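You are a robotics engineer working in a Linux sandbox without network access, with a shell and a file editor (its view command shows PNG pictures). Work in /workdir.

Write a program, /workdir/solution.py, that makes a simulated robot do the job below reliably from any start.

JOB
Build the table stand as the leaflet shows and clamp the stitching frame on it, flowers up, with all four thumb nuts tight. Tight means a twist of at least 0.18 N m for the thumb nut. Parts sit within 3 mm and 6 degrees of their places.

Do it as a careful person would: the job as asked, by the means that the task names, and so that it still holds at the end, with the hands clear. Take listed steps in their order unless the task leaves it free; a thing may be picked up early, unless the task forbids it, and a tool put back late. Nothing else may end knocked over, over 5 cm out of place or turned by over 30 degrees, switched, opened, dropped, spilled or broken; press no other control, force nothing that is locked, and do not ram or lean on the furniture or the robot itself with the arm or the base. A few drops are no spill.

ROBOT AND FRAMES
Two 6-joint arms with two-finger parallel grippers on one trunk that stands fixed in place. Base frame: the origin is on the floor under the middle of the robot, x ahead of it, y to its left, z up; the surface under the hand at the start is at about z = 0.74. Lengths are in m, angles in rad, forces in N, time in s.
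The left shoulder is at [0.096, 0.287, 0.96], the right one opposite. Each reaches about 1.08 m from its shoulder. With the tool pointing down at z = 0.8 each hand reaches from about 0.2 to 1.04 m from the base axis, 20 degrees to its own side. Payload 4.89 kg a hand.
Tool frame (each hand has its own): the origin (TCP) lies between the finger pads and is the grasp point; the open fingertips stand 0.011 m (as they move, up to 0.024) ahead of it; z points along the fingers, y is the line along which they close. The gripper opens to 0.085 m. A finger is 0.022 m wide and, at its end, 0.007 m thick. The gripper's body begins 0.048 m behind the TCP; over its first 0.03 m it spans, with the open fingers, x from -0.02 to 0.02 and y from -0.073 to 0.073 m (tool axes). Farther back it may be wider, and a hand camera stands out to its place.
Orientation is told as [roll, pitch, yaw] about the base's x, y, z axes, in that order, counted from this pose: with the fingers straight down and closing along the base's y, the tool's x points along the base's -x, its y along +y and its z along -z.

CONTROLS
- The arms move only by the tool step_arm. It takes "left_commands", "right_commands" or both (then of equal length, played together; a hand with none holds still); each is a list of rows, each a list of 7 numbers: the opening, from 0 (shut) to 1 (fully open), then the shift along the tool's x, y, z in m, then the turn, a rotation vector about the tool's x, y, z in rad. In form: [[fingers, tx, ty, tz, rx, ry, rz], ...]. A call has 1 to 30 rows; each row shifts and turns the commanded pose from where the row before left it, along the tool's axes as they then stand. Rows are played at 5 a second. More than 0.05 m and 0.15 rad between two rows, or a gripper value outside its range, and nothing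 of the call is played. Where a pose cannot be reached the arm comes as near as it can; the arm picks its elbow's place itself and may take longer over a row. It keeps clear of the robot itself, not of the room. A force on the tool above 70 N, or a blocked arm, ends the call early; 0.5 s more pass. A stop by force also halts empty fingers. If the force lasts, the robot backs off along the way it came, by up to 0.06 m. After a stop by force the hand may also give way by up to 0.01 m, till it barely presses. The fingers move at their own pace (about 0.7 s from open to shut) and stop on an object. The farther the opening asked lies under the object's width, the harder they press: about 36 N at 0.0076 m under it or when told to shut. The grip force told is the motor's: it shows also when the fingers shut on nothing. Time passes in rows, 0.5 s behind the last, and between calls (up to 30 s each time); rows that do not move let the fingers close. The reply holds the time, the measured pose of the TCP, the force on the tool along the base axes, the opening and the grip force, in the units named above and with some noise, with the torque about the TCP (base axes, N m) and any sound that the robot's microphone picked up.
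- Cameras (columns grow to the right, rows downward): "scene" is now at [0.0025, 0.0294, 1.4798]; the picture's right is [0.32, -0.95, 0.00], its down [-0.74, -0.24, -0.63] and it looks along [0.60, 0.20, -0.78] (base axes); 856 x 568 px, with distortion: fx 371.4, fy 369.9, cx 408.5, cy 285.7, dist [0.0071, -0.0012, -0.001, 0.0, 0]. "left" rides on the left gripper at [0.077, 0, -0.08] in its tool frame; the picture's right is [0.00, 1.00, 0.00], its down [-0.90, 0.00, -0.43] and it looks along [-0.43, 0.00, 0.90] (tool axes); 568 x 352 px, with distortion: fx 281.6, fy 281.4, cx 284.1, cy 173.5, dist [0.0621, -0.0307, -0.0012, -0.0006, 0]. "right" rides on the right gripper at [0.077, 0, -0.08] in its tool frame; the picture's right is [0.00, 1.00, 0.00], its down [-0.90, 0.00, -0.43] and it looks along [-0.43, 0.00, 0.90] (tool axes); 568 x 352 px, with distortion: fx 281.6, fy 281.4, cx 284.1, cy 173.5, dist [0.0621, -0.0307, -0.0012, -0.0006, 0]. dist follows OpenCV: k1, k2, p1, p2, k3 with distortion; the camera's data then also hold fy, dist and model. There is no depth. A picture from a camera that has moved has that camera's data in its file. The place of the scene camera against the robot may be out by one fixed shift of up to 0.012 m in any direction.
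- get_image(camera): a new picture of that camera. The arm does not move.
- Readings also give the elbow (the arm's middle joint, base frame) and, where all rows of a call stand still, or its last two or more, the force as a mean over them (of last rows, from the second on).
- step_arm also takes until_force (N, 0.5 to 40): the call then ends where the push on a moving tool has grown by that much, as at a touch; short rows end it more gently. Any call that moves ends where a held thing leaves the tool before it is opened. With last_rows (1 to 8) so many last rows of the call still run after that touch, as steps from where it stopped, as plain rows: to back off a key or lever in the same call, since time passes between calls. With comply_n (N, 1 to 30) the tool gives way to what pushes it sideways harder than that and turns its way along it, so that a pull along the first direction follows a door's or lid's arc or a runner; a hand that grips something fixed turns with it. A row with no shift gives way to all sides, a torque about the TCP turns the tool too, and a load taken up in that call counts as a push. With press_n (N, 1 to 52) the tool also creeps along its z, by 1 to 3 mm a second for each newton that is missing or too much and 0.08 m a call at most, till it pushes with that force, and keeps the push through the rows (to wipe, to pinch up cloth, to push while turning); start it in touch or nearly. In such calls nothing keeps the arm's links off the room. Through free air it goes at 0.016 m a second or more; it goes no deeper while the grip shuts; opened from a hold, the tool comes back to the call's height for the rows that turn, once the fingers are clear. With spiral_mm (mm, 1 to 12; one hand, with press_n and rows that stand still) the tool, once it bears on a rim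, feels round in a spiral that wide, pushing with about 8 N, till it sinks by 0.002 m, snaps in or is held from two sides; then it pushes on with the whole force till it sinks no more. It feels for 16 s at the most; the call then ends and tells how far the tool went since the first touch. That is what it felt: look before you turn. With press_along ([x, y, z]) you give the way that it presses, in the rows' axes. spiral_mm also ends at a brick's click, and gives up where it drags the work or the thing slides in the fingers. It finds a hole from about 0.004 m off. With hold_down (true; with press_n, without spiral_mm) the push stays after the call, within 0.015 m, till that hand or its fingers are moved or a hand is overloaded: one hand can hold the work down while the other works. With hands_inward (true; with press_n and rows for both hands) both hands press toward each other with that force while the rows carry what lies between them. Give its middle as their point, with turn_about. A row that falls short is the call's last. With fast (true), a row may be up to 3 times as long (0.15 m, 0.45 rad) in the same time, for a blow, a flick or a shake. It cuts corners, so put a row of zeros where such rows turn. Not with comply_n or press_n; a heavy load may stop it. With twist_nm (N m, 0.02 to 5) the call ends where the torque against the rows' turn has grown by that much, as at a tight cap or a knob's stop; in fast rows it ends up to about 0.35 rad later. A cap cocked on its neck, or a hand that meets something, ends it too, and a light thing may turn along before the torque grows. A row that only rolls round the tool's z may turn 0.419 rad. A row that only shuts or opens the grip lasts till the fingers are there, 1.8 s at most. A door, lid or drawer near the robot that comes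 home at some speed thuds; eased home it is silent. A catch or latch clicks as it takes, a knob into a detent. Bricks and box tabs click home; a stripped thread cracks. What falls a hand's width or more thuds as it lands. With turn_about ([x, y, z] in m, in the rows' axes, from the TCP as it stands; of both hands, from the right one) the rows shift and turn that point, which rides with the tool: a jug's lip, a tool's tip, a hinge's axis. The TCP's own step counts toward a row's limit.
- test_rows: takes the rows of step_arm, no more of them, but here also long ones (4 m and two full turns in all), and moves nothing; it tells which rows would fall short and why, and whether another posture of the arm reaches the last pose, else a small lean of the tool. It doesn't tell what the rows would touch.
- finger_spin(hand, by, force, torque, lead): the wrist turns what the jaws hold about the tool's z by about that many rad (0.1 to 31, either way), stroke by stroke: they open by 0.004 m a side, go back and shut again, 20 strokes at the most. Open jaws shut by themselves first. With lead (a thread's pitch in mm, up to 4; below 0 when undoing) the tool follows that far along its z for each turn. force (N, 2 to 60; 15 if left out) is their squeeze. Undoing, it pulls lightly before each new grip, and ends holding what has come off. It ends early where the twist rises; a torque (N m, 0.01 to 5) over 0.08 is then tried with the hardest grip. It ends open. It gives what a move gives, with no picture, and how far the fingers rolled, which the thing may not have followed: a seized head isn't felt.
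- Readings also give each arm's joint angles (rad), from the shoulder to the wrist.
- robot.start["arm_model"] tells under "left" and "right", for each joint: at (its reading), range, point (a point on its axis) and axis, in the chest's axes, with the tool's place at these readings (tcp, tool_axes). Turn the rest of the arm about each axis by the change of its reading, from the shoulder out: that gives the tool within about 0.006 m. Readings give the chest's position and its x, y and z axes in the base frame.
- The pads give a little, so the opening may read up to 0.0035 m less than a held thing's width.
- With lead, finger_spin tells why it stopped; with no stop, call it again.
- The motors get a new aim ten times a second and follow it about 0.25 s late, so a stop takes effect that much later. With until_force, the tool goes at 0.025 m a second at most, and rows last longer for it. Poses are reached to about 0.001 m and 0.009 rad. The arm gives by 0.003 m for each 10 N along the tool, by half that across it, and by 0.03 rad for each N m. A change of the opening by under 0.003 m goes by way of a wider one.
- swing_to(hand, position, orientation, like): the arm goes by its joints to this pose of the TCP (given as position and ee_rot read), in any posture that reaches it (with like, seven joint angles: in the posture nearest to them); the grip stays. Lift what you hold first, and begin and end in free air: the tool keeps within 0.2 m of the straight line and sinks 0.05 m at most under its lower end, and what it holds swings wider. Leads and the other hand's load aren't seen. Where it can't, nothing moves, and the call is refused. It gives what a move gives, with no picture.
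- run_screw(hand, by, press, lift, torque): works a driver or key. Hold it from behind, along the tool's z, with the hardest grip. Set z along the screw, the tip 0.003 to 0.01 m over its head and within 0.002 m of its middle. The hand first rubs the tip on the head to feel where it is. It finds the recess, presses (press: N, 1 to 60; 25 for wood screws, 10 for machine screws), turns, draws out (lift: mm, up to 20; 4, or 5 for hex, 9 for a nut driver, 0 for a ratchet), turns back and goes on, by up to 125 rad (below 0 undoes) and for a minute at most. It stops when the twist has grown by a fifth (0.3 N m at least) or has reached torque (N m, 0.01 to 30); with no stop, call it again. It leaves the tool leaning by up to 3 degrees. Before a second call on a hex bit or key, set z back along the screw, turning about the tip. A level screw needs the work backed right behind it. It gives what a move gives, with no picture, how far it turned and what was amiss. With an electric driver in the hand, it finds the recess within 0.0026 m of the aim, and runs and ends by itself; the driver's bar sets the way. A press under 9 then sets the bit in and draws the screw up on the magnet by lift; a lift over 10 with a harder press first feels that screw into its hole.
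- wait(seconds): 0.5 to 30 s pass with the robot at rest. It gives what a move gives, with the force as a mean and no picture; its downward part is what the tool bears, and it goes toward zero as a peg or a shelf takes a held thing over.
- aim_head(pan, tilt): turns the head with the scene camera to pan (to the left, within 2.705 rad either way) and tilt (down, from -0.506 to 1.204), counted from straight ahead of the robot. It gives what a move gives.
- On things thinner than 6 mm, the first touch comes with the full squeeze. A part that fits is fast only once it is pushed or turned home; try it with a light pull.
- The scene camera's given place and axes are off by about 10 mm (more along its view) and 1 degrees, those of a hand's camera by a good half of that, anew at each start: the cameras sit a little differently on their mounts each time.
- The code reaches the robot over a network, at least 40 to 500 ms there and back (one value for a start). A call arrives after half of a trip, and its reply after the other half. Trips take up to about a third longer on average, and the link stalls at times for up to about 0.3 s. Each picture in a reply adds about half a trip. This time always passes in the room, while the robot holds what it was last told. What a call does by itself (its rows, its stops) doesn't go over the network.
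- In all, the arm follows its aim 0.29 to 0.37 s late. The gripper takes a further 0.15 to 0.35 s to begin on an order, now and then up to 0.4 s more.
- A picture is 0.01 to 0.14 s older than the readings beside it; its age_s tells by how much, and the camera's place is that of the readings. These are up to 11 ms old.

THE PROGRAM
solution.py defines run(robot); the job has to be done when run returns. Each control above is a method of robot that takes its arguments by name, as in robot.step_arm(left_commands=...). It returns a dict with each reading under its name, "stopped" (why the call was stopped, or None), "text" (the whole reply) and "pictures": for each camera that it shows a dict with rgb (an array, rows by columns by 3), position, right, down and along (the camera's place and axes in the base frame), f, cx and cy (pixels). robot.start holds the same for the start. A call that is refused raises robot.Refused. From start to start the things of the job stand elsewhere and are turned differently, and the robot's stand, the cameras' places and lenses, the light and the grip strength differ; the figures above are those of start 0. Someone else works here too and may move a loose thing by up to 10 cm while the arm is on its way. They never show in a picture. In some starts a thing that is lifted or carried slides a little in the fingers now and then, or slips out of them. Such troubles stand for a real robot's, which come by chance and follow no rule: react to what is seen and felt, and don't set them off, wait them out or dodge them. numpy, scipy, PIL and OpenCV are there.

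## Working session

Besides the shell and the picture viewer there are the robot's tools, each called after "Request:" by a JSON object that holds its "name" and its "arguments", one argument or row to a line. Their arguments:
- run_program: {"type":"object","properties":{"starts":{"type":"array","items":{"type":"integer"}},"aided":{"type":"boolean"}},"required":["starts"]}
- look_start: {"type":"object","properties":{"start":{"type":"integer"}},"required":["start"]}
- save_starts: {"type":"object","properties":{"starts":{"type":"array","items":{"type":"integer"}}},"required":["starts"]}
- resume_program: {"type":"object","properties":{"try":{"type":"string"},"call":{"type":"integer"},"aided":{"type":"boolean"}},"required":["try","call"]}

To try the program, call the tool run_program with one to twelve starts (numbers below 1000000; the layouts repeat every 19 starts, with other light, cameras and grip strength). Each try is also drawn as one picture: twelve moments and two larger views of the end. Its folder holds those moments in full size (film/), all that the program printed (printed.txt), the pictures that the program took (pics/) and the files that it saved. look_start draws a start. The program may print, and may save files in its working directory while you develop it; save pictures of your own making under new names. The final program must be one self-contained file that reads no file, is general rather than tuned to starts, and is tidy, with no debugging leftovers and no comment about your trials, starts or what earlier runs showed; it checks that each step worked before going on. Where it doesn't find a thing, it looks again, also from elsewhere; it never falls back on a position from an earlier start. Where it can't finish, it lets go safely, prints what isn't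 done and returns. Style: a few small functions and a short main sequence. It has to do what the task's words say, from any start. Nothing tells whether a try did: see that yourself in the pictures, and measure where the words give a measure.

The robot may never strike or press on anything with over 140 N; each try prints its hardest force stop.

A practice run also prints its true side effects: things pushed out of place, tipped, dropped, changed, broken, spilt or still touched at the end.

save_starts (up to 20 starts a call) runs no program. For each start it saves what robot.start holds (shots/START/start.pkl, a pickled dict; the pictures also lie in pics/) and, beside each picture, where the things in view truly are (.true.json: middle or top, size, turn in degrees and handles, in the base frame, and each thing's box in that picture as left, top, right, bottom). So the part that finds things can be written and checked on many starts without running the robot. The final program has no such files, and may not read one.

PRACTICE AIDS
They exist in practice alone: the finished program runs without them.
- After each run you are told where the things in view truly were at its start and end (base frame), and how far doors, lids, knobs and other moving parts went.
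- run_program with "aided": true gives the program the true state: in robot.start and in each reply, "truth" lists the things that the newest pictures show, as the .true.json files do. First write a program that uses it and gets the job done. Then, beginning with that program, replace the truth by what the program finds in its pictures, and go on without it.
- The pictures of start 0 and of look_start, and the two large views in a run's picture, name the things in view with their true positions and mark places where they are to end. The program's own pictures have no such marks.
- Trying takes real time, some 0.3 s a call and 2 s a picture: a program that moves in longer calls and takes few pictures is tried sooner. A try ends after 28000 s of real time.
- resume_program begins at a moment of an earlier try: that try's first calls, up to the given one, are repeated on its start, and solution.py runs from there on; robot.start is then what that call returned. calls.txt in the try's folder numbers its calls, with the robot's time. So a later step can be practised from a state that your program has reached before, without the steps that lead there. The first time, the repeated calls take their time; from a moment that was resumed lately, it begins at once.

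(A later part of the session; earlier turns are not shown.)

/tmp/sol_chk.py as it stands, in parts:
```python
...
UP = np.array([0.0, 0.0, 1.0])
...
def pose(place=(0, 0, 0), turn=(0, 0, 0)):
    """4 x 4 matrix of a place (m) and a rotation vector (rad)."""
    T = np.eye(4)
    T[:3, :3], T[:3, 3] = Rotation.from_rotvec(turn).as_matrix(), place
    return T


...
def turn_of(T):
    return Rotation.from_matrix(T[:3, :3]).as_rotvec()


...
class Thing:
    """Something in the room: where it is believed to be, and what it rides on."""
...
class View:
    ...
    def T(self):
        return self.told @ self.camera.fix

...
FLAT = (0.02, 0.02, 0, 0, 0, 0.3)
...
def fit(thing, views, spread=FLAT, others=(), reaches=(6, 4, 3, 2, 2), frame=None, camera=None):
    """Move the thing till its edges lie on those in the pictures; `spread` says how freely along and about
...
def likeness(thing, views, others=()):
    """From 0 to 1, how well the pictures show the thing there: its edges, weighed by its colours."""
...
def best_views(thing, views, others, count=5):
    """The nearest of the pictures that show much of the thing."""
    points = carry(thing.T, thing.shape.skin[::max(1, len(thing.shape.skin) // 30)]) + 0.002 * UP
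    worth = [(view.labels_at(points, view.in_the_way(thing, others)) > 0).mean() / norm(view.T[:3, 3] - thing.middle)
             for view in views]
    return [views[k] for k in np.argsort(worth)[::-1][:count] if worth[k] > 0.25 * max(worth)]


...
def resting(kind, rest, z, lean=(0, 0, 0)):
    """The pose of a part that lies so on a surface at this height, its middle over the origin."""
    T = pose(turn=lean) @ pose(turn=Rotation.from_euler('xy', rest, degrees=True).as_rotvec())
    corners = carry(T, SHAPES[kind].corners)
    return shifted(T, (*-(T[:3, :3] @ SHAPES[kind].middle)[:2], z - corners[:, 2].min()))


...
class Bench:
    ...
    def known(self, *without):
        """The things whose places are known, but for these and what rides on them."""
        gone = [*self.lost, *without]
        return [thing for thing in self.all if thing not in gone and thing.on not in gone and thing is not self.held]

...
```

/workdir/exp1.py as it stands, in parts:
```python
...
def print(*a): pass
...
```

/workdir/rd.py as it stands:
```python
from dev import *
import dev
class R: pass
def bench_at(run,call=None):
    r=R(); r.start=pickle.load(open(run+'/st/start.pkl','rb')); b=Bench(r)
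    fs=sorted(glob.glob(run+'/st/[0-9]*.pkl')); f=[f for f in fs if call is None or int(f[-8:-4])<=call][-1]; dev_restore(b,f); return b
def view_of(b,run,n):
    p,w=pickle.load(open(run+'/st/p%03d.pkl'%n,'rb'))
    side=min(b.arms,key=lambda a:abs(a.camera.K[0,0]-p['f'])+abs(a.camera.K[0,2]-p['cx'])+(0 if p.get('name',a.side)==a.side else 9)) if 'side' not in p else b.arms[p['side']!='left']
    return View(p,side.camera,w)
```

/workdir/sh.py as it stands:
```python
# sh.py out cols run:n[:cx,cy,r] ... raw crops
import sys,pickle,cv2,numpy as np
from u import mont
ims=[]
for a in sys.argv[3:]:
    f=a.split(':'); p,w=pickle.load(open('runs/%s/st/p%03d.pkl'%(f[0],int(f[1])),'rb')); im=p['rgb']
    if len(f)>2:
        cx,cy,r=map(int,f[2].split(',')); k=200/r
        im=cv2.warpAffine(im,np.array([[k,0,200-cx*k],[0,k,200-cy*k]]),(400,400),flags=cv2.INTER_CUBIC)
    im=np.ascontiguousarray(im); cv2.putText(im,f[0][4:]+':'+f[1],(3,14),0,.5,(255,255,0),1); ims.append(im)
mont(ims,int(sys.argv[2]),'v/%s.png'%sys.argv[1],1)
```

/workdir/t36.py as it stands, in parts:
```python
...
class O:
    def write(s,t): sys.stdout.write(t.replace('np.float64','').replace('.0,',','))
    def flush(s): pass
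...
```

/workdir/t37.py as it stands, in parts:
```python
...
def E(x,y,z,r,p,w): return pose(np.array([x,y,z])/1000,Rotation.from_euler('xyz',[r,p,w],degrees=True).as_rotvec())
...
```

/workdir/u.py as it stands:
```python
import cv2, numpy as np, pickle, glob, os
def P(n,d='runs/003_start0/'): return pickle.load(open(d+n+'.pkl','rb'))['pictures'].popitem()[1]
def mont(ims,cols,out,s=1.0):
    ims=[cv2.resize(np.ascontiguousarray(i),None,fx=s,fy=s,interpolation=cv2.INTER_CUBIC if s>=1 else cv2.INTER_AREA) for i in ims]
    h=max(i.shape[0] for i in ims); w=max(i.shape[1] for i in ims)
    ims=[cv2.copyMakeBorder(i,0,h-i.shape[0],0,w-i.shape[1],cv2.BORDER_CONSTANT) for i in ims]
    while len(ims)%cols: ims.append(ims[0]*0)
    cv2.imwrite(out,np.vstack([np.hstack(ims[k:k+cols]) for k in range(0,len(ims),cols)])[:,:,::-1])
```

View /workdir/v/a.png

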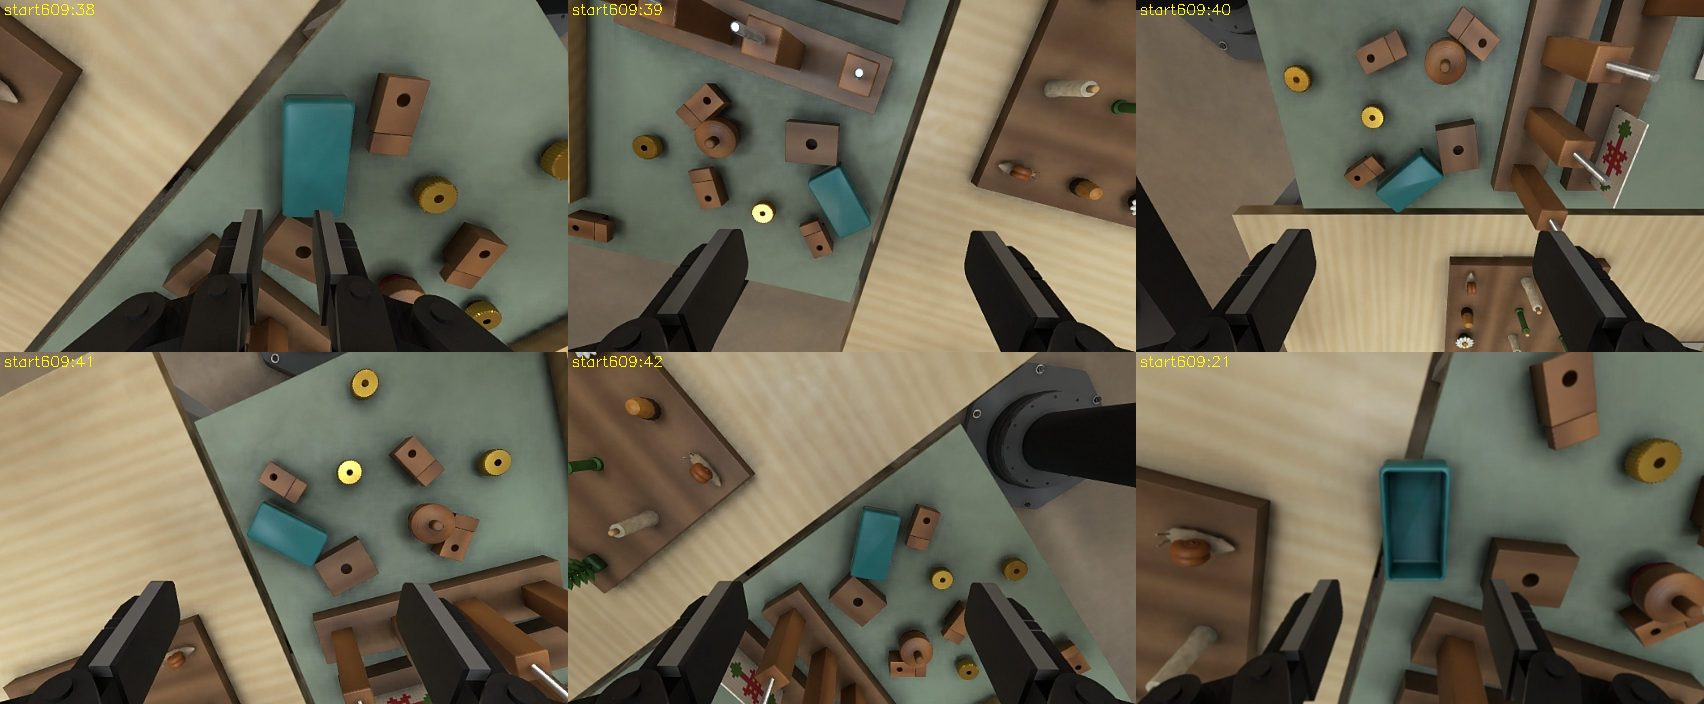

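```bash
cd /workdir && export OMP_NUM_THREADS=1 OPENBLAS_NUM_THREADS=1 && grep -h -A1 'DROP dish' runs/02[3-9]_start*/log.txt | grep -c DROP; for f in runs/02[3-9]_start*/log.txt; do grep -H 'search dish 8 ' $f | sed 's/np.float64//g' | cut -c1-150 | head -2; done; cat > t43.py <<'E'
from t37 import *
def test(run,call,pics,T):
    b=bench_at('runs/'+run,call); views=[view_of(b,'runs/'+run,n) for n in pics]
    d=next(t for t in b.all if t.kind=='dish'); others=b.known(d)
    for name,rest in (('up',(0,0)),('down',(180,0))):
        S=pose(T[:3,3]*(1,1,0),UP*turn_of(T)[2])@resting('dish',rest,.7388)
        vs=best_views(Thing('dish',S),views,others,5)
        t=fit(Thing('dish',S),vs,FLAT,others); print(run,name,round(likeness(t,vs,others),2),[round(likeness(t,[v],others),2) for v in vs])
test('029_start609',104,range(39,43),E(513,-269,739,0,0,43))
test('029_start609',104,range(22,38),E(513,-269,739,0,0,43))
test('029_start609',42,range(1,21),E(554,-312,739,0,0,-164))
E
python t43.py
```

```text
20
runs/026_start301/log.txt:  search dish 8 2 [((0.68), [492.0, -204.0, 739.0, 0.0, 0.0, 156.0])]
runs/026_start311/log.txt:  search dish 8 3 [((0.64), [582.0, 60.0, 740.0, 0.0, 0.0, 30.0])]
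runs/026_start311/log.txt:  search dish 8 3 [((0.64), [582.0, 60.0, 740.0, 0.0, 0.0, 30.0]), ((0.38), [831.0, 811.0, 760.0, 90.0, 0.0, -107.0])]
runs/027_start407/log.txt:  search dish 8 3 []
runs/027_start407/log.txt:  search dish 8 2 [((0.73), [809.0, 24.0, 739.0, 0.0, 0.0, 105.0])]
runs/027_start411/log.txt:  search dish 8 2 [((0.71), [683.0, 65.0, 739.0, 0.0, 0.0, 39.0])]
runs/027_start412/log.txt:  search dish 8 2 [((0.75), [603.0, 165.0, 761.0, 0.0, 0.0, -94.0])]
runs/029_start601/log.txt:  search dish 8 2 [((0.71), [673.0, 46.0, 740.0, 0.0, 0.0, 54.0])]
runs/029_start602/log.txt:  search dish 8 2 [((0.82), [664.0, -44.0, 739.0, 0.0, 0.0, 74.0])]
runs/029_start602/log.txt:  search dish 8 2 [((0.78), [644.0, -66.0, 739.0, 0.0, 0.0, 75.0])]
runs/029_start603/log.txt:  search dish 8 2 [((0.76), [600.0, -20.0, 739.0, 0.0, 0.0, 76.0])]
runs/029_start603/log.txt:  search dish 8 2 [((0.77), [621.0, 31.0, 739.0, 0.0, 0.0, 76.0])]
runs/029_start604/log.txt:  search dish 8 2 [((0.79), [545.0, -93.0, 739.0, 0.0, 0.0, -108.0])]
runs/029_start605/log.txt:  search dish 8 2 [((0.73), [509.0, -123.0, 739.0, 0.0, 0.0, 166.0])]
runs/029_start606/log.txt:  search dish 8 2 [((0.69), [566.0, -51.0, 739.0, 0.0, 0.0, 94.0])]
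runs/029_start607/log.txt:  search dish 8 2 [((0.7), [520.0, -42.0, 739.0, 0.0, 0.0, 169.0])]
runs/029_start608/log.txt:  search dish 8 2 [((0.7), [528.0, -34.0, 739.0, 0.0, 0.0, -11.0])]
runs/029_start609/log.txt:  search dish 8 3 [((0.61), [513.0, -269.0, 739.0, 0.0, 0.0, -137.0])]
runs/029_start609/log.txt:  search dish 8 3 [((0.6), [513.0, -269.0, 739.0, 0.0, 0.0, 43.0])]
runs/029_start610/log.txt:  search dish 8 2 [((0.74), [508.0, 65.0, 739.0, 0.0, 0.0, 114.0])]
runs/029_start611/log.txt:  search dish 8 2 [((0.75), [590.0, 233.0, 761.0, 0.0, 0.0, 92.0])]
runs/029_start612/log.txt:  search dish 8 2 [((0.74), [511.0, 38.0, 740.0, 0.0, 0.0, 179.0])]
029_start609 up 0.6 [0.63, 0.56, 0.57, 0.59]
029_start609 down 0.68 [0.74, 0.66, 0.68, 0.59]
029_start609 up 0.6 [0.54, 0.54, 0.58, 0.65, 0.6]
029_start609 down 0.66 [0.61, 0.61, 0.66, 0.69, 0.62]
029_start609 up 0.74 [0.77, 0.7, 0.68, 0.72]
029_start609 down 0.7 [0.64, 0.54, 0.74, 0.81]
```

```bash
cd /workdir && F() { grep -v 'mount \[\|miss\|review\|travel\|====\|recall' runs/029_start$1/log.txt | sed 's/np.float64//g;s/\.0,/,/g' | cut -c1-190; }; echo == 604; F 604 | grep -v ' pic ' | tail -n 42; echo == 610; F 610 | grep -v ' pic ' | tail -n 30
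```

```text
== 604
  seen 0.76 [0.5, -0.2, 0, 0, 0, 0.1]
  gripped 15.7 of 16.0 [ 0.4 -0.1 -0.5] 1156.6 32.6
  stand 0.7 [167] [-0.7, 0.11, 0, 0, 0, -0.05]
  in hand 0.67 [2.4, -0, -0, -0.3, 0, 0.2] of 0.67 0.68 0.67
  seat 0.83 [125] [-0, -0.01, 0, 0, 0, 0.01]
    peck 0 [0.93, 0.4, 3.6, 0.8, -0.04, -0.08] F [0.4 0.3 1.9] M [ 0.35  0.04 -0.04] 1168.0
    peck 1 [0.43, -0.4, 3.8, 0.8, -0.04, 0.03] F [ 0.1 -0.1  2. ] M [0.36 0.1  0.02] 1171.9
    peck 2 [1.23, 0.6, 3.7, 0.69, -0.04, 0.03] F [ 0.  -0.8  0.5] M [0.28 0.1  0.  ] 1175.8
    peck 3 [0.13, 0.7, 4.5, 0.51, 0.13, -0.08] F [1.5 0.  2.8] M [ 0.19  0.1  -0.04] 1179.7
    peck 4 [0.53, -1.8, 3.2, 0.23, -0.05, -0.03] F [-0.3  0.7 -1.7] M [-0.02 -0.05 -0.02] 1183.6
    lower [0.52, -0.51, 1, 0.05, 0.23, 0.03] [-1.1  0.4  4.6] [-0.07  0.19  0.01] 1185.7 False
    borne True 0.9987941986441262
  placed frame 0.57 [0.4, -2.3, 0, 0, 0, 0.0] of 0.57 0.73
toe clamp [115, 86, 128, 0, 0, 0.0] True 0.3 left [802.5, 18.8, 738.9, 0, 0, 92.7] [9, -0, 29.1, 180, 0, -90.0] 0.042 
  seen 0.82 [-0.2, 0.9, 0, 0, 0, -0.3]
  gripped 23.9 of 24.0 [-0.6  0.  -0.4] 1209.7 32.7
   TEXT step_arm ['heard: thud']
DROP toe clamp [725.6, -0.1, 941, 179.8, 0.2, 109.4]
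SETBACK dev drop
  search toe clamp 15 2 [(0.79, [833, -68, 759, 180, 0, -90.0]), (0.56, [718, -263, 781, 180, 0, 2.0])]
  search thumb nut 9 3 [(0.31, [774, -280, 777, 180, 0, -1.0])]
  search thumb nut 9 3 [(0.66, [460, -108, 739, 0, 0, 19.0]), (0.3, [385, -326, 761, 0, 0, 3.0])]
  search thumb nut 9 2 [(0.66, [460, -108, 739, 0, 0, 19.0]), (0.3, [385, -326, 761, 0, 0, 3.0])]
  search thumb nut 117 3 [(0.59, [461, -111, 740, 9, 8, 179.0])]
  search thumb nut 117 3 [(0.59, [460, -110, 740, -6, -4, 13.0]), (0.4, [726, -151, 875, 85, -11, 94.0])]
toe clamp [115, 86, 128, 0, 0, 0.0] False 2.63 right [833, -68.5, 759.3, 180, 0, -89.8] [5.7, -0, 14.5, 0, 55, 180.0] 0.064 [559.1, -126.4, 750.8, -60, -90, 0.0]
  seen 0.72 [-0.9, -1, 0, 0, 0, -0.6]
  gripped 45.9 of 46.0 [-0.5  0.1  1. ] 1346.4 32.8
  in hand 0.58 [0.1, 0.1, 0, -0, 0, 0.0] of 0.58 0.59 0.63
    peck 0 [-1.52, 0.91, 6.58, -0.31, 0.34, -0.19] F [-0.2  0.8 -0.3] M [ 0.03 -0.01  0.  ] 1367.9
    lower [-0.91, 0.73, 0.38, 0.14, 0.01, -0.16] [-1.1  0.   6.3] [ 0.11 -0.01  0.01] 1370.0 False
    borne True 0.37590998727587976
  placed toe clamp 0.78 [0, -0.8, 2.2, -0.3, 0, -0.0] of 0.78 0.85
nudge left [559.1, -126.4, 750.8, -60, -90, 0.0] [571.6, -92.8, 779.6, 180, -25.8, 62.4] [-18.54 -35.44   0.  ]
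SETBACK no toe clamp can be taken
  search toe clamp 15 2 [(0.74, [537, -159, 751, -74, -90, 0.0]), (0.53, [734, -287, 773, -177, -90, 0.0])]
nudge left [537.4, -158.8, 750.8, -73.9, -90, 0.0] [520.7, -175.2, 772, -180, 0, -120.0] [20.01 34.63  0.  ]
SETBACK no toe clamp can be taken
  search toe clamp 15 2 [(0.75, [556, -129, 751, -70, -90, 0.0]), (0.48, [715, 34, 761, 0, 0, 1.0])]
nudge left [555.6, -128.8, 750.8, -70, -90, 0.0] [572.9, -97.3, 779.6, 180, -25.8, 62.5] [-18.46 -35.48   0.  ]
SETBACK no toe clamp can be taken
FAILED toe clamp no toe clamp can be taken
== 610
toe clamp [115, 86, 128, 0, 0, 0.0] True 0.3 left [441.4, -172.3, 739.1, 0, 0, -77.5] [9, -0, 29.1, 180, 0, -90.0] 0.042 
  seen 0.83 [-0.6, 0.7, 0, 0, 0, -0.0]
  gripped 24.0 of 24.0 [ 0.3  0.1 -0.6] 659.6 32.6
DROP toe clamp [551.8, -21.7, 900.7, -179.8, 0.1, -172.3]
SETBACK dev drop
  search toe clamp 15 2 [(0.69, [535, -199, 759, 180, 0, -153.0]), (0.43, [719, 138, 781, 180, 0, -89.0])]
toe clamp [115, 86, 128, 0, 0, 0.0] False 2.72 left [535.3, -198.7, 759.5, 180, 0, -152.6] [-11.4, 0, 13.1, 0, 25, 0.0] 0.064 [372, 372.2, 751, 90, -90, 0.0]
  seen 0.79 [-0.3, -0.2, 0, 0, 0, -0.7]
  gripped 45.9 of 46.0 [ 0.1 -0.6  0. ] 721.5 31.9
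  in hand 0.52 [1, -0.1, -2.6, -0, 4.3, 0.1] of 0.37 0.4 0.52
    peck 0 [-0.43, 1.19, 7, -0.14, 0.19, -0.03] F [-0.3 -0.2  0.4] M [-0.05 -0.03  0.03] 736.9
   stopped stopped in row 3 (left hand): the force on the tool changed by as much as was asked; the commanded p [-0.3 -1.4  0.4] [371.8, 379, 772.1, 179.6, -60.9, -89.6] 0.0459
    lower [-0.06, 1.56, 6, -0.09, 0.14, 0.01] [-0.3 -1.4  0.4] [-0.01  0.03  0.02] 738.1 True
   stopped stopped in row 4 (left hand): the force on the tool changed by as much as was asked; the commanded p [ 0.1 -0.2  0. ] [372.4, 377.7, 769.7, 179.2, -61.5, -89.0] 0.0459
    lower [0.54, 0.26, 3.6, -0.72, 0.32, 0.23] [ 0.1 -0.2  0. ] [ 0.02 -0.03  0.01] 739.7 True
    borne True 3.6032869410150825
  placed toe clamp 0.82 [0, -1.4, 1.7, -2.4, 0, -0.0] of 0.82 0.84
toe clamp [115, 86, 128, 0, 0, 0.0] False 2.57 left [372, 372.2, 751, 90, -90, 0.0] [8, -0, 34, 180, 35, 0.0] 0.064 [511.3, 53.8, 739.1, 0, 0, -150.0]
  seen 0.84 [0, -1, 1.8, -2.4, 0, -0.0]
  gripped 46.1 of 46.0 [ 0.8  0.4 -1.1] 761.8 32.5
   TEXT step_arm ['heard: thud']
DROP toe clamp [385.2, 312.8, 973.6, 164, -50.2, 105.7]
SETBACK dev drop
  search toe clamp 15 2 [(0.77, [411, 319, 751, 18, -90, 0.0]), (0.45, [581, 402, 781, -180, 0, 92.0])]
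nudge left [410.8, 318.7, 751, 18, -90, 0.0] [411.9, 278.1, 776.2, -180, 0, -74.7] [-10.57  38.58   0.  ]
SETBACK no toe clamp can be taken
  search toe clamp 15 2 [(0.76, [402, 353, 751, 15, -90, 0.0]), (0.47, [471, 400, 866, 0, 0, -88.0])]
nudge left [401.8, 352.9, 751, 15.4, -90, 0.0] [399.1, 311.9, 776.2, 180, 0, -174.5] [-3.82 39.82  0.  ]
SETBACK no toe clamp can be taken
FAILED toe clamp no toe clamp can be taken
```

```bash
cd /workdir && F() { grep -v 'mount \[\|miss\|review\|travel\|recall' runs/029_start$1/log.txt | sed 's/np.float64//g;s/\.0,/,/g' | cut -c1-170; }; for s in 601 612 608 605 606 603 602 607; do echo == $s; F $s | awk '/^thumb nut/{f=1} /^chart post/{f=0} f' | grep -v 'stand\|seat\|on stud\|spin\|peck\|lower\|borne\|stopped\|====' | awk '/ pic /{p=$2;next} /seen|search/{print "p" p, $0; next} {print}' | sed 's/thumb nut/nut/g; s/^nut \[[^]]*\]/nut/' | head -n 44 | cut -c1-150; done > /tmp/nuts.txt; wc /tmp/nuts.txt; head -n 135 /tmp/nuts.txt
```

```text
  360  4050 21293 /tmp/nuts.txt
== 601
nut True 0.25 left [536.7, -132.4, 739.8, 0, 0, -18.1] [-0, -0, 29, 180, 0, -90.0] 0.043 
p131   seen 0.75 [-0.3, 0, 0, 0, 0, 0.0]
  gripped 26.0 of 25.5 [0.3 0.1 1.4] 1026.8 28.2
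   TEXT step_arm ['heard: thud']
DROP nut [669.1, 30, 923.3, -179.9, -0.3, -156.0]
SETBACK dev drop
p135   search nut 9 2 [(0.7, [609, -44, 740, 0, 0, -16.0]), (0.38, [557, -181, 762, 0, 0, -18.0])]
nut True 0.25 left [608.6, -44.5, 739.8, 0, 0, -15.7] [-0, -0, 29, 180, 0, -90.0] 0.043 
p136   seen 0.73 [-0.2, 0.3, 0, 0, 0, 0.0]
  gripped 26.0 of 25.5 [ 0.  -0.1  1. ] 1069.4 27.6
  in hand 0.77 [0.3, 0.1, 0, -0, 0, 0.0] of 0.77 0.77 0.75
  placed nut 0.78 [-0.1, -0.2, 0, 0, 0, 0.0] of 0.78 0.79
nut True 0.25 left [527.5, -11.1, 739.8, 0, 0, 53.7] [-0, -0, 29, 180, 0, -60.0] 0.043 
p139   seen 0.76 [-0.3, 0.1, 0, 0, 0, 0.0]
  gripped 25.8 of 25.5 [ 0.6 -0.8  0.8] 1232.4 28.0
DROP nut [535.3, 4.8, 940.1, 179.8, -0.1, 0.9]
SETBACK dev drop
p143   search nut 9 2 [(0.75, [526, -11, 740, 0, 0, 18.0]), (0.39, [549, -186, 778, 180, 0, 7.0])]
nut True 0.25 left [526.3, -11.1, 739.8, 0, 0, 18.1] [-0, -0, 29, 180, 0, -90.0] 0.043 
p144   seen 0.76 [-0, 0.1, 0, 0, 0, -0.0]
  gripped 26.1 of 25.5 [ 0.1 -0.6 -0.7] 1272.7 28.0
  in hand 0.81 [0.3, 0.1, -0, -0, 0, 0.0] of 0.81 0.83 0.83
  placed nut 0.77 [-0.8, -0, 0, 0, 0, -0.0] of 0.77 0.78
nut True 0.25 left [552.3, -196.4, 739.8, 0, 0, -28.2] [-0, -0, 29, 180, 0, -90.0] 0.043 
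p147   seen 0.72 [0.4, -0, 0, 0, 0, -0.0]
  gripped 25.7 of 25.5 [ 1.6 -0.8  0.6] 1436.1 28.0
DROP nut [559.3, -99.3, 882.5, -179.7, 0, -139.8]
SETBACK dev drop
p151   search nut 9 3 [(0.4, [559, -207, 756, 180, 0, 1.0])]
p163   search nut 9 3 [(0.44, [558, -205, 756, 180, 0, 2.0]), (0.32, [974, 475, 775, 90, 0, 164.0])]
p163   search nut 9 3 [(0.44, [558, -205, 756, 180, 0, 2.0]), (0.32, [974, 475, 775, 90, 0, 164.0])]
p163   search nut 117 3 [(0.52, [555, -196, 752, 89, -3, 16.0])]
p163   search nut 117 3 [(0.52, [555, -196, 753, 89, -2, 16.0])]
nudge left [554.6, -195.5, 752.5, 88.8, -2.7, 15.6] [529, -209.5, 776.3, -180, 0, -166.1] [38.83  9.6   0.  ]
SETBACK no nut can be taken
p167   search nut 9 3 [(0.45, [593, -198, 756, 180, 0, 6.0])]
p179   search nut 9 3 [(0.43, [593, -198, 756, 180, 0, 8.0]), (0.41, [977, 475, 775, 90, 0, 167.0])]
p179   search nut 9 3 [(0.43, [593, -198, 756, 180, 0, 8.0]), (0.41, [977, 475, 775, 90, 0, 167.0])]
p179   search nut 117 3 [(0.52, [589, -187, 752, 87, -12, 14.0]), (0.32, [514, 54, 759, 62, -3, -5.0])]
p179   search nut 117 3 [(0.52, [589, -187, 752, 87, -12, 14.0])]
nudge left [588.8, -186.7, 751.7, 86.8, -12.1, 14.5] [562.4, -200.4, 773.7, -180, 0, -166.2] [38.84  9.57  0.  ]
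SETBACK no nut can be taken
p183   search nut 9 3 [(0.46, [866, 7, 753, 90, 0, -0.0]), (0.42, [627, -199, 753, 90, 0, -167.0])]
p195   search nut 9 3 [(0.45, [626, -188, 756, 180, 0, -8.0]), (0.34, [975, 442, 778, 180, 0, -1.0])]
== 612
nut True 0.26 left [443.4, -226.9, 739.7, 0, 0, 6.0] [-0, -0, 29, 180, 0, -90.0] 0.043 
p107   seen 0.67 [-0.5, -0.1, 0, 0, 0, -0.0]
  gripped 25.6 of 25.5 [-0.3  0.2 -0.1] 1012.9 29.2
DROP nut [503.9, -147.7, 875.5, -179.9, -0.2, -112.1]
SETBACK dev drop
p111   search nut 9 2 [(0.77, [450, -220, 740, 0, 0, -6.0]), (0.59, [611, 59, 880, 90, 0, 179.0])]
nut True 0.26 left [449.5, -220.1, 739.7, 0, 0, -5.9] [-0, -0, 29, 180, 0, -90.0] 0.043 
p112   seen 0.62 [-0.5, -0.3, 0, 0, 0, -0.0]
  gripped 26.0 of 25.5 [0.6 0.1 0.8] 1061.1 30.0
  in hand 0.69 [-1.2, -0.1, 0, 0, -0, 0.0] of 0.69 0.7 0.7
  placed nut 0.79 [0.1, -0.6, 0, 0, 0, -0.0] of 0.79 0.8
nut True 0.26 left [553.6, -225.1, 739.7, 0, 0, 1.2] [-0, -0, 29, 180, 0, -90.0] 0.043 
p115   seen 0.68 [-0.3, 0.2, 0, 0, 0, 0.0]
  gripped 26.1 of 25.5 [-0.4  0.2 -0.3] 1227.2 30.0
   TEXT step_arm ['heard: thud']
DROP nut [618.2, 29.5, 938.6, 179.8, -0.2, -131.6]
SETBACK dev drop
p119   search nut 9 2 [(0.72, [585, -104, 740, 0, 0, 19.0])]
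nut True 0.53 left [585.1, -103.7, 739.7, 0, 0, 18.8] [0, -0, 29, 180, 0, 15.0] 0.043 
p120   seen 0.62 [0.1, 0.1, 0, 0, 0, -0.0]
  gripped 26.0 of 25.5 [-0.5 -0.2  0.7] 1278.5 30.0
  in hand 0.78 [-1.2, -0, -0, 0, -0, 0.0] of 0.78 0.81 0.81
  placed nut 0.78 [1.2, 0.4, 0, 0, 0, 0.0] of 0.78 0.77
nut True 0.26 left [391.8, 169.8, 739.7, 0, 0, 9.3] [-0, -0, 29, 180, 0, -90.0] 0.043 
p123   seen 0.64 [0.2, 0.3, 0, 0, 0, 0.0]
  gripped 26.3 of 25.5 [ 0.1 -0.9 -0.1] 1443.8 29.8
   TEXT step_arm ['heard: thud']
DROP nut [411.6, 156.4, 899.1, 179.8, 0, -102.1]
SETBACK dev drop
p127   search nut 9 3 [(0.65, [427, 168, 756, 180, 0, -15.0])]
p139   search nut 9 3 [(0.66, [427, 168, 756, 180, 0, 5.0])]
p139   search nut 9 2 [(0.66, [427, 168, 756, 180, 0, 5.0])]
p139   search nut 117 3 [(0.62, [430, 170, 755, -179, -14, -150.0])]
p139   search nut 117 3 [(0.62, [430, 169, 755, -171, -9, 167.0])]
nut False 1.55 left [427.2, 168.3, 756.1, 180, 0, 5.2] [-7.4, -0, 20, -10.3, -33.6, -161.9] 0.043 [392.3, 162.6, 752.6, 90, 75, 180.0]
p140   seen 0.63 [-0.4, 0.1, 0, 0, 0, 0.0]
  gripped 0.0 of 25.5 [-2.4 -1.4  6.6] 1584.6 19.6
SETBACK the nut is not in the grip
p144   search nut 9 2 [(0.73, [433, 170, 756, 180, 0, -0.0])]
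nut False 1.94 left [433.1, 170.4, 756.1, 180, 0, -0.1] [-7.1, -0, 22.5, -14.5, -43.1, -159.2] 0.043 [422.2, 6.3, 752.6, 90, 75, -120.0]
p145   seen 0.65 [-0.4, 0.1, 0, 0, 0, 0.0]
  gripped 0.1 of 25.5 [-10.5  -1.3  12.5] 1639.3 19.8
SETBACK the nut is not in the grip
p149   search nut 9 2 [(0.71, [434, 172, 756, 180, 0, 16.0])]
== 608
nut True 0.29 left [505.9, -158.4, 739, 0, 0, -25.3] [-0, -0, 29, 180, 0, -90.0] 0.043 
p114   seen 0.74 [-0.1, 0.2, 0, 0, 0, -0.0]
  gripped 26.1 of 25.5 [-0.6 -0.1  0.5] 944.4 21.2
   TEXT step_arm ['heard: thud']
DROP nut [688.1, 91.8, 954, -179.9, -0.4, 179.7]
SETBACK dev drop
p118   search nut 9 2 [(0.69, [634, 18, 739, 0, 0, 21.0]), (0.37, [438, 218, 755, 180, 0, 6.0])]
nut True 0.29 left [634.4, 18, 739, 0, 0, 21.3] [0, -0, 29, 180, 0, 15.0] 0.043 
p119   seen 0.65 [-0.2, 0.3, 0, 0, 0, 0.0]
  gripped 25.9 of 25.5 [-0.6 -0.4 -0.6] 989.1 21.6
  in hand 0.84 [-1.4, 0, -0, -0, -0, -0.0] of 0.84 0.85 0.85
  placed nut 0.73 [0.2, 0.1, 0, 0, 0, -0.0] of 0.73 0.74
nut True 0.29 left [615.3, -10, 739, 0, 0, 1.2] [-0, -0, 29, 180, 0, -90.0] 0.043 
p122   seen 0.69 [-0.3, 0.2, 0, 0, 0, -0.0]
  gripped 25.6 of 25.5 [0.5 0.1 0.6] 1146.7 21.7
   TEXT step_arm ['heard: thud']
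DROP nut [646.3, 95.3, 936.1, 179.8, -0.2, -109.6]
SETBACK dev drop
p126   search nut 9 2 [(0.75, [600, -34, 755, 180, 0, 0.0]), (0.38, [794, 37, 879, 90, 0, -88.0])]
nut False 2.07 right [599.7, -33.7, 755.4, 180, 0, 0.3] [1.4, -0, 17.5, -51, 24.2, 108.3] 0.043 [523.6, -76.1, 751.9, 90, -30, 60.0]
p127   seen 0.53 [-0.4, 0.9, 0, -0, 0, 0.0]
  gripped 26.2 of 25.5 [0.8 0.5 0. ] 1206.0 21.6
  in hand 0.53 [-2.6, 0, -0.4, -0, 5.8, -0.0] of 0.39 0.43 0.53
  placed nut 0.48 [-0.8, 0.5, -3.7, 0, 0, 0.0] of 0.48 0.52
p133   search nut 9 3 [(0.44, [542, -88, 752, 90, 0, -120.0]), (0.36, [536, 159, 774, 90, 0, 91.0])]
p145   search nut 9 3 [(0.39, [542, -88, 752, 90, -0, -121.0])]
p145   search nut 9 3 [(0.39, [542, -88, 752, 90, -0, -121.0])]
p145   search nut 117 3 [(0.57, [523, -77, 751, 86, 1, 59.0])]
p145   search nut 117 3 [(0.56, [523, -77, 751, 86, 7, 58.0])]
nut False 1.69 right [523.3, -77.1, 751.1, 86.2, 1.1, 58.8] [6.3, 0, 32.8, -145, -0.3, 90.4] 0.043 [530.7, -80.2, 739, 0, 0, 75.0]
p146   seen 0.65 [0, 0, -0.6, 0, -0.9, -0.1]
  gripped 25.5 of 25.5 [ 0.  -0.4 -1. ] 1318.9 21.0
DROP nut [541.8, -88.4, 837.1, 175.5, -32.7, 152.8]
SETBACK dev drop
p150   search nut 9 4 [(0.69, [452, 170, 739, 0, 0, 2.0]), (0.61, [542, -90, 755, 180, 0, 1.0]), (0.37, [447, 54, 761, 0, 0, -26.0])]
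p162   search nut 9 3 [(0.58, [542, -89, 755, 180, 0, 7.0])]
p162   search nut 9 3 [(0.58, [542, -89, 755, 180, 0, 7.0])]
p162   search nut 117 3 [(0.6, [542, -89, 755, 178, -2, -26.0]), (0.39, [780, -4, 876, 78, -11, 98.0])]
p162   search nut 117 3 [(0.6, [542, -89, 755, 178, -2, -26.0])]
nut True 0.31 left [452.7, 169.4, 739, 0, 0, 4.5] [-0, 0, 29, 180, 0, 154.9] 0.043 
p163   seen 0.84 [0.6, -0.1, 0, 0, 0, -0.0]
  gripped 25.7 of 25.5 [ 0.5 -1.2  0.6] 1426.6 21.9
  in hand 0.76 [0.1, 0.1, -0, -0, -0, -0.0] of 0.76 0.76 0.74
  placed nut 0.8 [-0.2, -0.2, 0, 0, 0, 0.0] of 0.8 0.81
```

```bash
cd /workdir && sed -n '136,360p' /tmp/nuts.txt | grep -v 'TEXT\|in hand\|117 \|^nut True 0.[23]' | cut -c1-135; python sh.py a 4 029_start612:140:284,150,90 029_start612:141 029_start612:145:284,150,90 029_start601:164
```

```text
== 605
p116   seen 0.73 [0.5, -0.2, 0, 0, 0, -0.0]
  gripped 25.6 of 25.5 [ 0.5 -0.6 -0.2] 1184.7 40.8
DROP nut [502.3, -2.5, 870, 180, 0.2, 67.6]
SETBACK dev drop
p120   search nut 9 2 [(0.73, [443, -36, 739, 0, 0, 20.0])]
p121   seen 0.7 [0.4, 0.2, 0, 0, 0, -0.0]
  gripped 25.7 of 25.5 [-0.3  0.   0. ] 1225.0 40.7
  placed nut 0.73 [0, -0.2, 0, 0, 0, -0.0] of 0.73 0.72
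p124   seen 0.69 [0.4, 0.3, 0, 0, 0, 0.0]
  gripped 26.0 of 25.5 [ 0.3 -0.2  1.3] 1386.0 41.0
DROP nut [516, -26.1, 906.4, -179.9, -0.3, -116.6]
SETBACK dev drop
p128   search nut 9 2 [(0.75, [461, -53, 739, 0, 0, -20.0])]
p129   seen 0.69 [-0.1, 0.2, 0, 0, 0, 0.0]
  gripped 25.8 of 25.5 [ 0.5  0.7 -0.2] 1431.4 40.6
  placed nut 0.66 [-0.1, -0.4, 0, 0, 0, 0.0] of 0.66 0.68
p132   seen 0.69 [0.5, -0.5, 0, 0, 0, 0.0]
  gripped 25.9 of 25.5 [-0.6  0.8  0. ] 1596.9 40.9
DROP nut [458.1, 73.5, 897.4, -179.9, 0, 22.1]
SETBACK dev drop
p136   search nut 9 3 [(0.43, [433, 109, 752, 90, 0, -162.0])]
p148   search nut 9 3 [(0.39, [910, 389, 761, 0, 0, -2.0]), (0.36, [928, 389, 774, 90, -0, -165.0])]
p148   search nut 9 3 [(0.39, [910, 389, 761, 0, 0, -2.0]), (0.36, [928, 389, 774, 90, -0, -165.0])]
nut False 1.62 left [427, 130.6, 752.3, 91, 10, 16.5] [9.8, 0, 40.8, -145.1, -2.9, 94.1] 0.043 [440.5, 68.7, 739.3, 0, 0, 90.0]
p149   seen 0.61 [0.1, 0, -0.2, -0.4, 2.5, -0.1]
  gripped 0.0 of 25.5 [0.9 0.4 0.2] 1716.2 32.9
SETBACK the nut is not in the grip
p153   search nut 9 3 [(0.57, [425, 132, 752, 90, 0, -18.0])]
p165   search nut 9 3 [(0.48, [1033, -21, 774, 90, 0, -4.0]), (0.38, [423, 125, 756, 180, 0, 21.0])]
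p165   search nut 9 3 [(0.48, [1033, -21, 774, 90, 0, -4.0]), (0.38, [423, 125, 756, 180, 0, 21.0])]
nut False 1.85 left [424.3, 133.6, 751.6, 89.4, -30, -14.6] [7.7, -0, 30.8, -139.6, 20.5, 67.6] 0.043 [440.5, 68.7, 739.3, 0, 0, -165.0
p166   seen 0.58 [0.7, -0.4, -0.2, -1, -1.7, -0.0]
== 606
p95   seen 0.67 [-0.7, 0, 0, 0, 0, -0.0]
  gripped 26.1 of 25.5 [0.2 0.3 0.2] 833.6 22.1
DROP nut [544.5, 38.6, 920.8, 179.8, -0.4, -156.9]
SETBACK dev drop
p99   search nut 9 2 [(0.7, [471, -13, 739, 0, 0, 20.0]), (0.4, [553, -206, 761, 0, 0, 15.0])]
p100   seen 0.65 [-0.4, 0.5, 0, 0, 0, 0.0]
  gripped 26.1 of 25.5 [ 0.8  0.1 -0.2] 873.2 22.7
  placed nut 0.66 [-0.4, -1, 0, 0, 0, -0.0] of 0.66 0.64
p103   seen 0.66 [-0.8, 0.2, 0, 0, 0, 0.0]
  gripped 0.0 of 25.5 [ 0.6  0.3 -0.2] 1033.1 16.8
SETBACK the nut is not in the grip
p107   search nut 9 2 [(0.78, [512, -104, 739, 0, 0, -12.0])]
TRUTH 5 {'name': 'stitch chart card', 'centre': [0.738, -0.18, 0.78], 'size': [0.09, 0.002, 0.065], 'yaw': -91, 'tilt': 4, 'foot_top_z'
p108   seen 0.68 [-0.5, 0.6, 0, 0, 0, -0.0]
  gripped 26.2 of 25.5 [-0.3 -0.4  1.3] 1070.0 22.4
DROP nut [521.5, -63, 922.6, -179.9, -0.2, -109.1]
SETBACK dev drop
p112   search nut 9 2 [(0.75, [511, -103, 739, 0, 0, 19.0])]
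p113   seen 0.59 [-0.6, 0.3, 0, 0, 0, -0.0]
  gripped 25.3 of 25.5 [0.2 0.  0.1] 1111.4 22.5
  placed nut 0.76 [-0.6, 0.2, 0, 0, 0, 0.0] of 0.76 0.77
p116   seen 0.7 [-0.4, 0.3, 0, 0, 0, 0.0]
  gripped 25.6 of 25.5 [ 0.2  0.  -0.7] 1267.3 23.1
DROP nut [483.1, -48.7, 912.3, -179.8, 0.1, -164.4]
SETBACK dev drop
p120   search nut 9 2 [(0.76, [495, -125, 739, 0, 0, 16.0])]
p121   seen 0.6 [-0.5, -0.1, 0, 0, 0, 0.0]
  gripped 25.4 of 25.5 [ 0.2 -0.6  0.5] 1306.8 23.0
  placed nut 0.71 [0.4, -0.7, 0, 0, 0, 0.0] of 0.71 0.74
p124   seen 0.68 [-0.5, 0.6, 0, 0, 0, 0.0]
  gripped 26.0 of 25.5 [ 0.  -0.2 -0.2] 1465.4 22.9
== 603
p135   seen 0.75 [-0.7, -0.1, 0, 0, 0, 0.0]
  gripped 25.7 of 25.5 [-0.4 -0.2  0.8] 1260.9 37.2
DROP nut [580.1, 5.6, 868.3, -179.7, -0.3, -116.0]
SETBACK dev drop
p139   search nut 9 2 [(0.75, [542, -31, 739, 0, 0, -25.0]), (0.41, [617, -179, 778, 180, 0, 2.0])]
p140   seen 0.71 [-0.7, -0.2, 0, 0, 0, 0.0]
  gripped 25.4 of 25.5 [ 0.6 -0.1 -0.7] 1306.9 36.7
  placed nut 0.8 [-0.6, -0.2, 0, 0, 0, 0.0] of 0.8 0.81
p143   seen 0.79 [-0.4, 0.3, 0, 0, 0, 0.0]
  gripped 25.9 of 25.5 [ 0.1  0.3 -0.2] 1468.8 37.1
DROP nut [658.9, -13.1, 942.3, 179.9, -0.3, -123.6]
SETBACK dev drop
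p147   search nut 9 3 [(0.53, [481, -185, 761, 0, 0, -2.0]), (0.41, [736, -149, 739, 0, 0, 6.0])]
p159   search nut 9 3 [(0.46, [735, -148, 739, 0, 0, 2.0])]
p159   search nut 9 3 [(0.46, [735, -148, 739, 0, 0, 2.0])]
nut False 1.33 left [746.1, -146.8, 745.7, -23.5, -38.5, 41.1] [-4.4, -0, 32.7, -179.6, -0.8, -26.7] 0.034 [614, 68, 739.1, 0, 0, -90.0
p160   seen 0.48 [0.2, 0.2, -0, 0.9, -0.5, 1.1]
  gripped 25.7 of 25.5 [-0.1  0.  -0.4] 1596.5 36.9
  placed nut 0.68 [1.3, 0.9, 0, 0, 0, 0.0] of 0.68 0.78
p163   seen 0.74 [1, 0.9, 0, 0, 0, 0.0]
  gripped 26.1 of 25.5 [0.6 0.1 0.3] 1633.0 37.2
DROP nut [672.6, 205.9, 957.2, 179.8, -0.1, -131.9]
SETBACK dev drop
p167   search nut 9 3 [(0.62, [635, 96, 739, 0, 0, 8.0]), (0.31, [460, 385, 778, 180, 0, 9.0])]
p179   search nut 9 2 [(0.75, [634, 97, 739, 0, 0, 20.0])]
nut False 1.24 left [634.5, 97, 739.1, 0, 0, 20.0] [3.4, -0, 30.7, 164.3, -8.9, -118.8] 0.034 [614, 68, 739.1, 0, 0, -15.0]
p180   seen 0.78 [0.3, 0, 0, 0, 0, -0.0]
nut False 1.14 left [634.8, 96.6, 739.1, 0, 0, 25.8] [3.4, -0, 30.7, 167.1, -12.6, -133.6] 0.034 [614, 68, 739.1, 0, 0, -0.0]
p185   seen 0.77 [0, 0.7, 0, 0, 0, -0.0]
  gripped 25.5 of 25.5 [0.4 0.5 0.7] 1769.7 37.2
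  placed nut 0.85 [-0.3, -0.3, 0, 0, 0, 0.0] of 0.85 0.86
p188   seen 0.74 [-0.7, -0.5, 0, 0, 0, 0.0]
== 602
p135   seen 0.7 [-0.4, 0.5, 0, 0, 0, 0.0]
  gripped 26.1 of 25.5 [0.3 0.1 0.5] 1072.5 38.8
DROP nut [616.1, -107.8, 873.6, 179.7, -0.1, -129.9]
SETBACK dev drop
p139   search nut 9 3 [(0.43, [575, -185, 755, 180, 0, -1.0]), (0.36, [884, -44, 755, 180, 0, 15.0])]
p151   search nut 9 3 [(0.44, [574, -185, 755, 180, 0, -8.0])]
p151   search nut 9 3 [(0.44, [574, -185, 755, 180, 0, -8.0])]
nut False 1.86 right [562.1, -182, 751.2, 90.4, 15.5, 68.4] [6.4, -0, 32.7, -145.6, -8.9, 102.7] 0.043 [668.3, -47.2, 738.7, 0, 0, 90.0
p152   seen 0.6 [0.8, 0.2, -0.2, 0.3, -0.9, 0.0]
  gripped 26.1 of 25.5 [-0.6  0.3  0.1] 1183.9 38.9
  placed nut 0.79 [0.3, 2.2, 0, 0, 0, 0.0] of 0.79 0.78
p155   seen 0.67 [-0.6, 3.6, 0, 0, 0, 0.0]
p156   seen 0.73 [0.3, -0.2, 0, 0, 0, 0.0]
  gripped 25.5 of 25.5 [-0.1 -0.4  0.4] 1222.0 39.0
DROP nut [680.8, -27.1, 858.4, 179.8, 0.2, 21.5]
SETBACK dev drop
p160   search nut 9 2 [(0.84, [668, -48, 739, 0, 0, -17.0]), (0.34, [508, 224, 777, 180, 0, -7.0])]
p161   seen 0.74 [0.3, 0, 0, 0, 0, 0.0]
  gripped 25.6 of 25.5 [0.9 0.1 0.3] 1255.4 38.6
  placed nut 0.78 [0.5, -1.2, 0, 0, 0, 0.0] of 0.78 0.81
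p164   seen 0.7 [0.4, 0.3, 0, 0, 0, 0.0]
  gripped 25.6 of 25.5 [ 0.3 -0.6 -0.2] 1409.8 38.7
DROP nut [641.8, 213.4, 949.6, -180, 0.3, -153.2]
SETBACK dev drop
p168   search nut 9 3 []
p180   search nut 9 3 []
p180   search nut 9 3 []
p181   seen 0.7 [0.3, -0, 0, 0, 0, 0.0]
  gripped 25.5 of 25.5 [0.5 0.2 0.4] 1514.3 39.0
  placed nut 0.78 [0, -0.5, 0, 0, 0, -0.0] of 0.78 0.77
== 607
p123   seen 0.65 [-0.2, -0.3, 0, 0, 0, 0.0]
  gripped 25.6 of 25.5 [0.2 0.6 0.9] 1054.7 35.0
DROP nut [468.5, -58.9, 899.8, 180, 0.3, 54.9]
SETBACK dev drop
p127   search nut 9 2 [(0.71, [431, -79, 739, 0, 0, -16.0])]
p128   seen 0.72 [-0.5, 0.3, 0, 0, 0, 0.0]
  gripped 25.6 of 25.5 [ 0.4 -0.4  0. ] 1089.9 35.1
  placed nut 0.78 [-0.4, -0.5, 0, 0, 0, 0.0] of 0.78 0.8
p131   seen 0.66 [-0.5, 0.2, 0, 0, 0, -0.0]
  gripped 25.7 of 25.5 [ 0.4 -1.   0.9] 1249.0 34.5
DROP nut [379.3, -31.1, 960.8, 179.9, 0, -112.4]
SETBACK dev drop
p135   search nut 9 3 [(0.33, [339, -238, 778, 180, 0, -7.0])]
p147   search nut 9 3 []
p147   search nut 9 3 []
TRUTH 758 {'name': 'nut', 'centre': [0.363, -0.086, 0.008], 'size': [0.026, 0.026, 0.016], 'yaw': -61, 'tilt': 0, 'foot_top_z': [0, 0.0
p148   seen 0.71 [0, 0.1, 0, 0, 0, -0.0]
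  gripped 26.1 of 25.5 [ 1.  -0.8  0. ] 1356.0 34.4
  placed nut 0.7 [0.2, 1.1, 0, 0, 0, 0.0] of 0.7 0.71
nut True 0.48 left [339.8, -251.4, 739.5, 0, 0, 6.9] [-0, -0, 29, 180, 0, -90.0] 0.043 
p151   seen 0.72 [-0.5, 0.4, 0, 0, 0, -0.0]
  gripped 25.3 of 25.5 [-0.2  1.4  0.5] 1513.1 34.8
DROP nut [355.2, -203.4, 863.5, -179.8, -0.2, -104.7]
SETBACK dev drop
p155   search nut 9 4 [(0.78, [339, -251, 739, 0, 0, -12.0]), (0.41, [432, 47, 774, 90, 0, 98.0])]
p167   search nut 9 3 []
p167   search nut 9 3 []
TRUTH 758 {'name': 'nut', 'centre': [0.363, -0.086, 0.008], 'size': [0.026, 0.026, 0.016], 'yaw': -61, 'tilt': 0, 'foot_top_z': [0, 0.0
nut True 0.48 left [338.7, -251, 739.5, 0, 0, -8.9] [-0, -0, 29, 180, 0, -90.0] 0.043 
p168   seen 0.79 [-0.4, 0.2, 0, 0, 0, 0.0]
  gripped 25.5 of 25.5 [0.2 0.6 0.4] 1621.1 34.4
```

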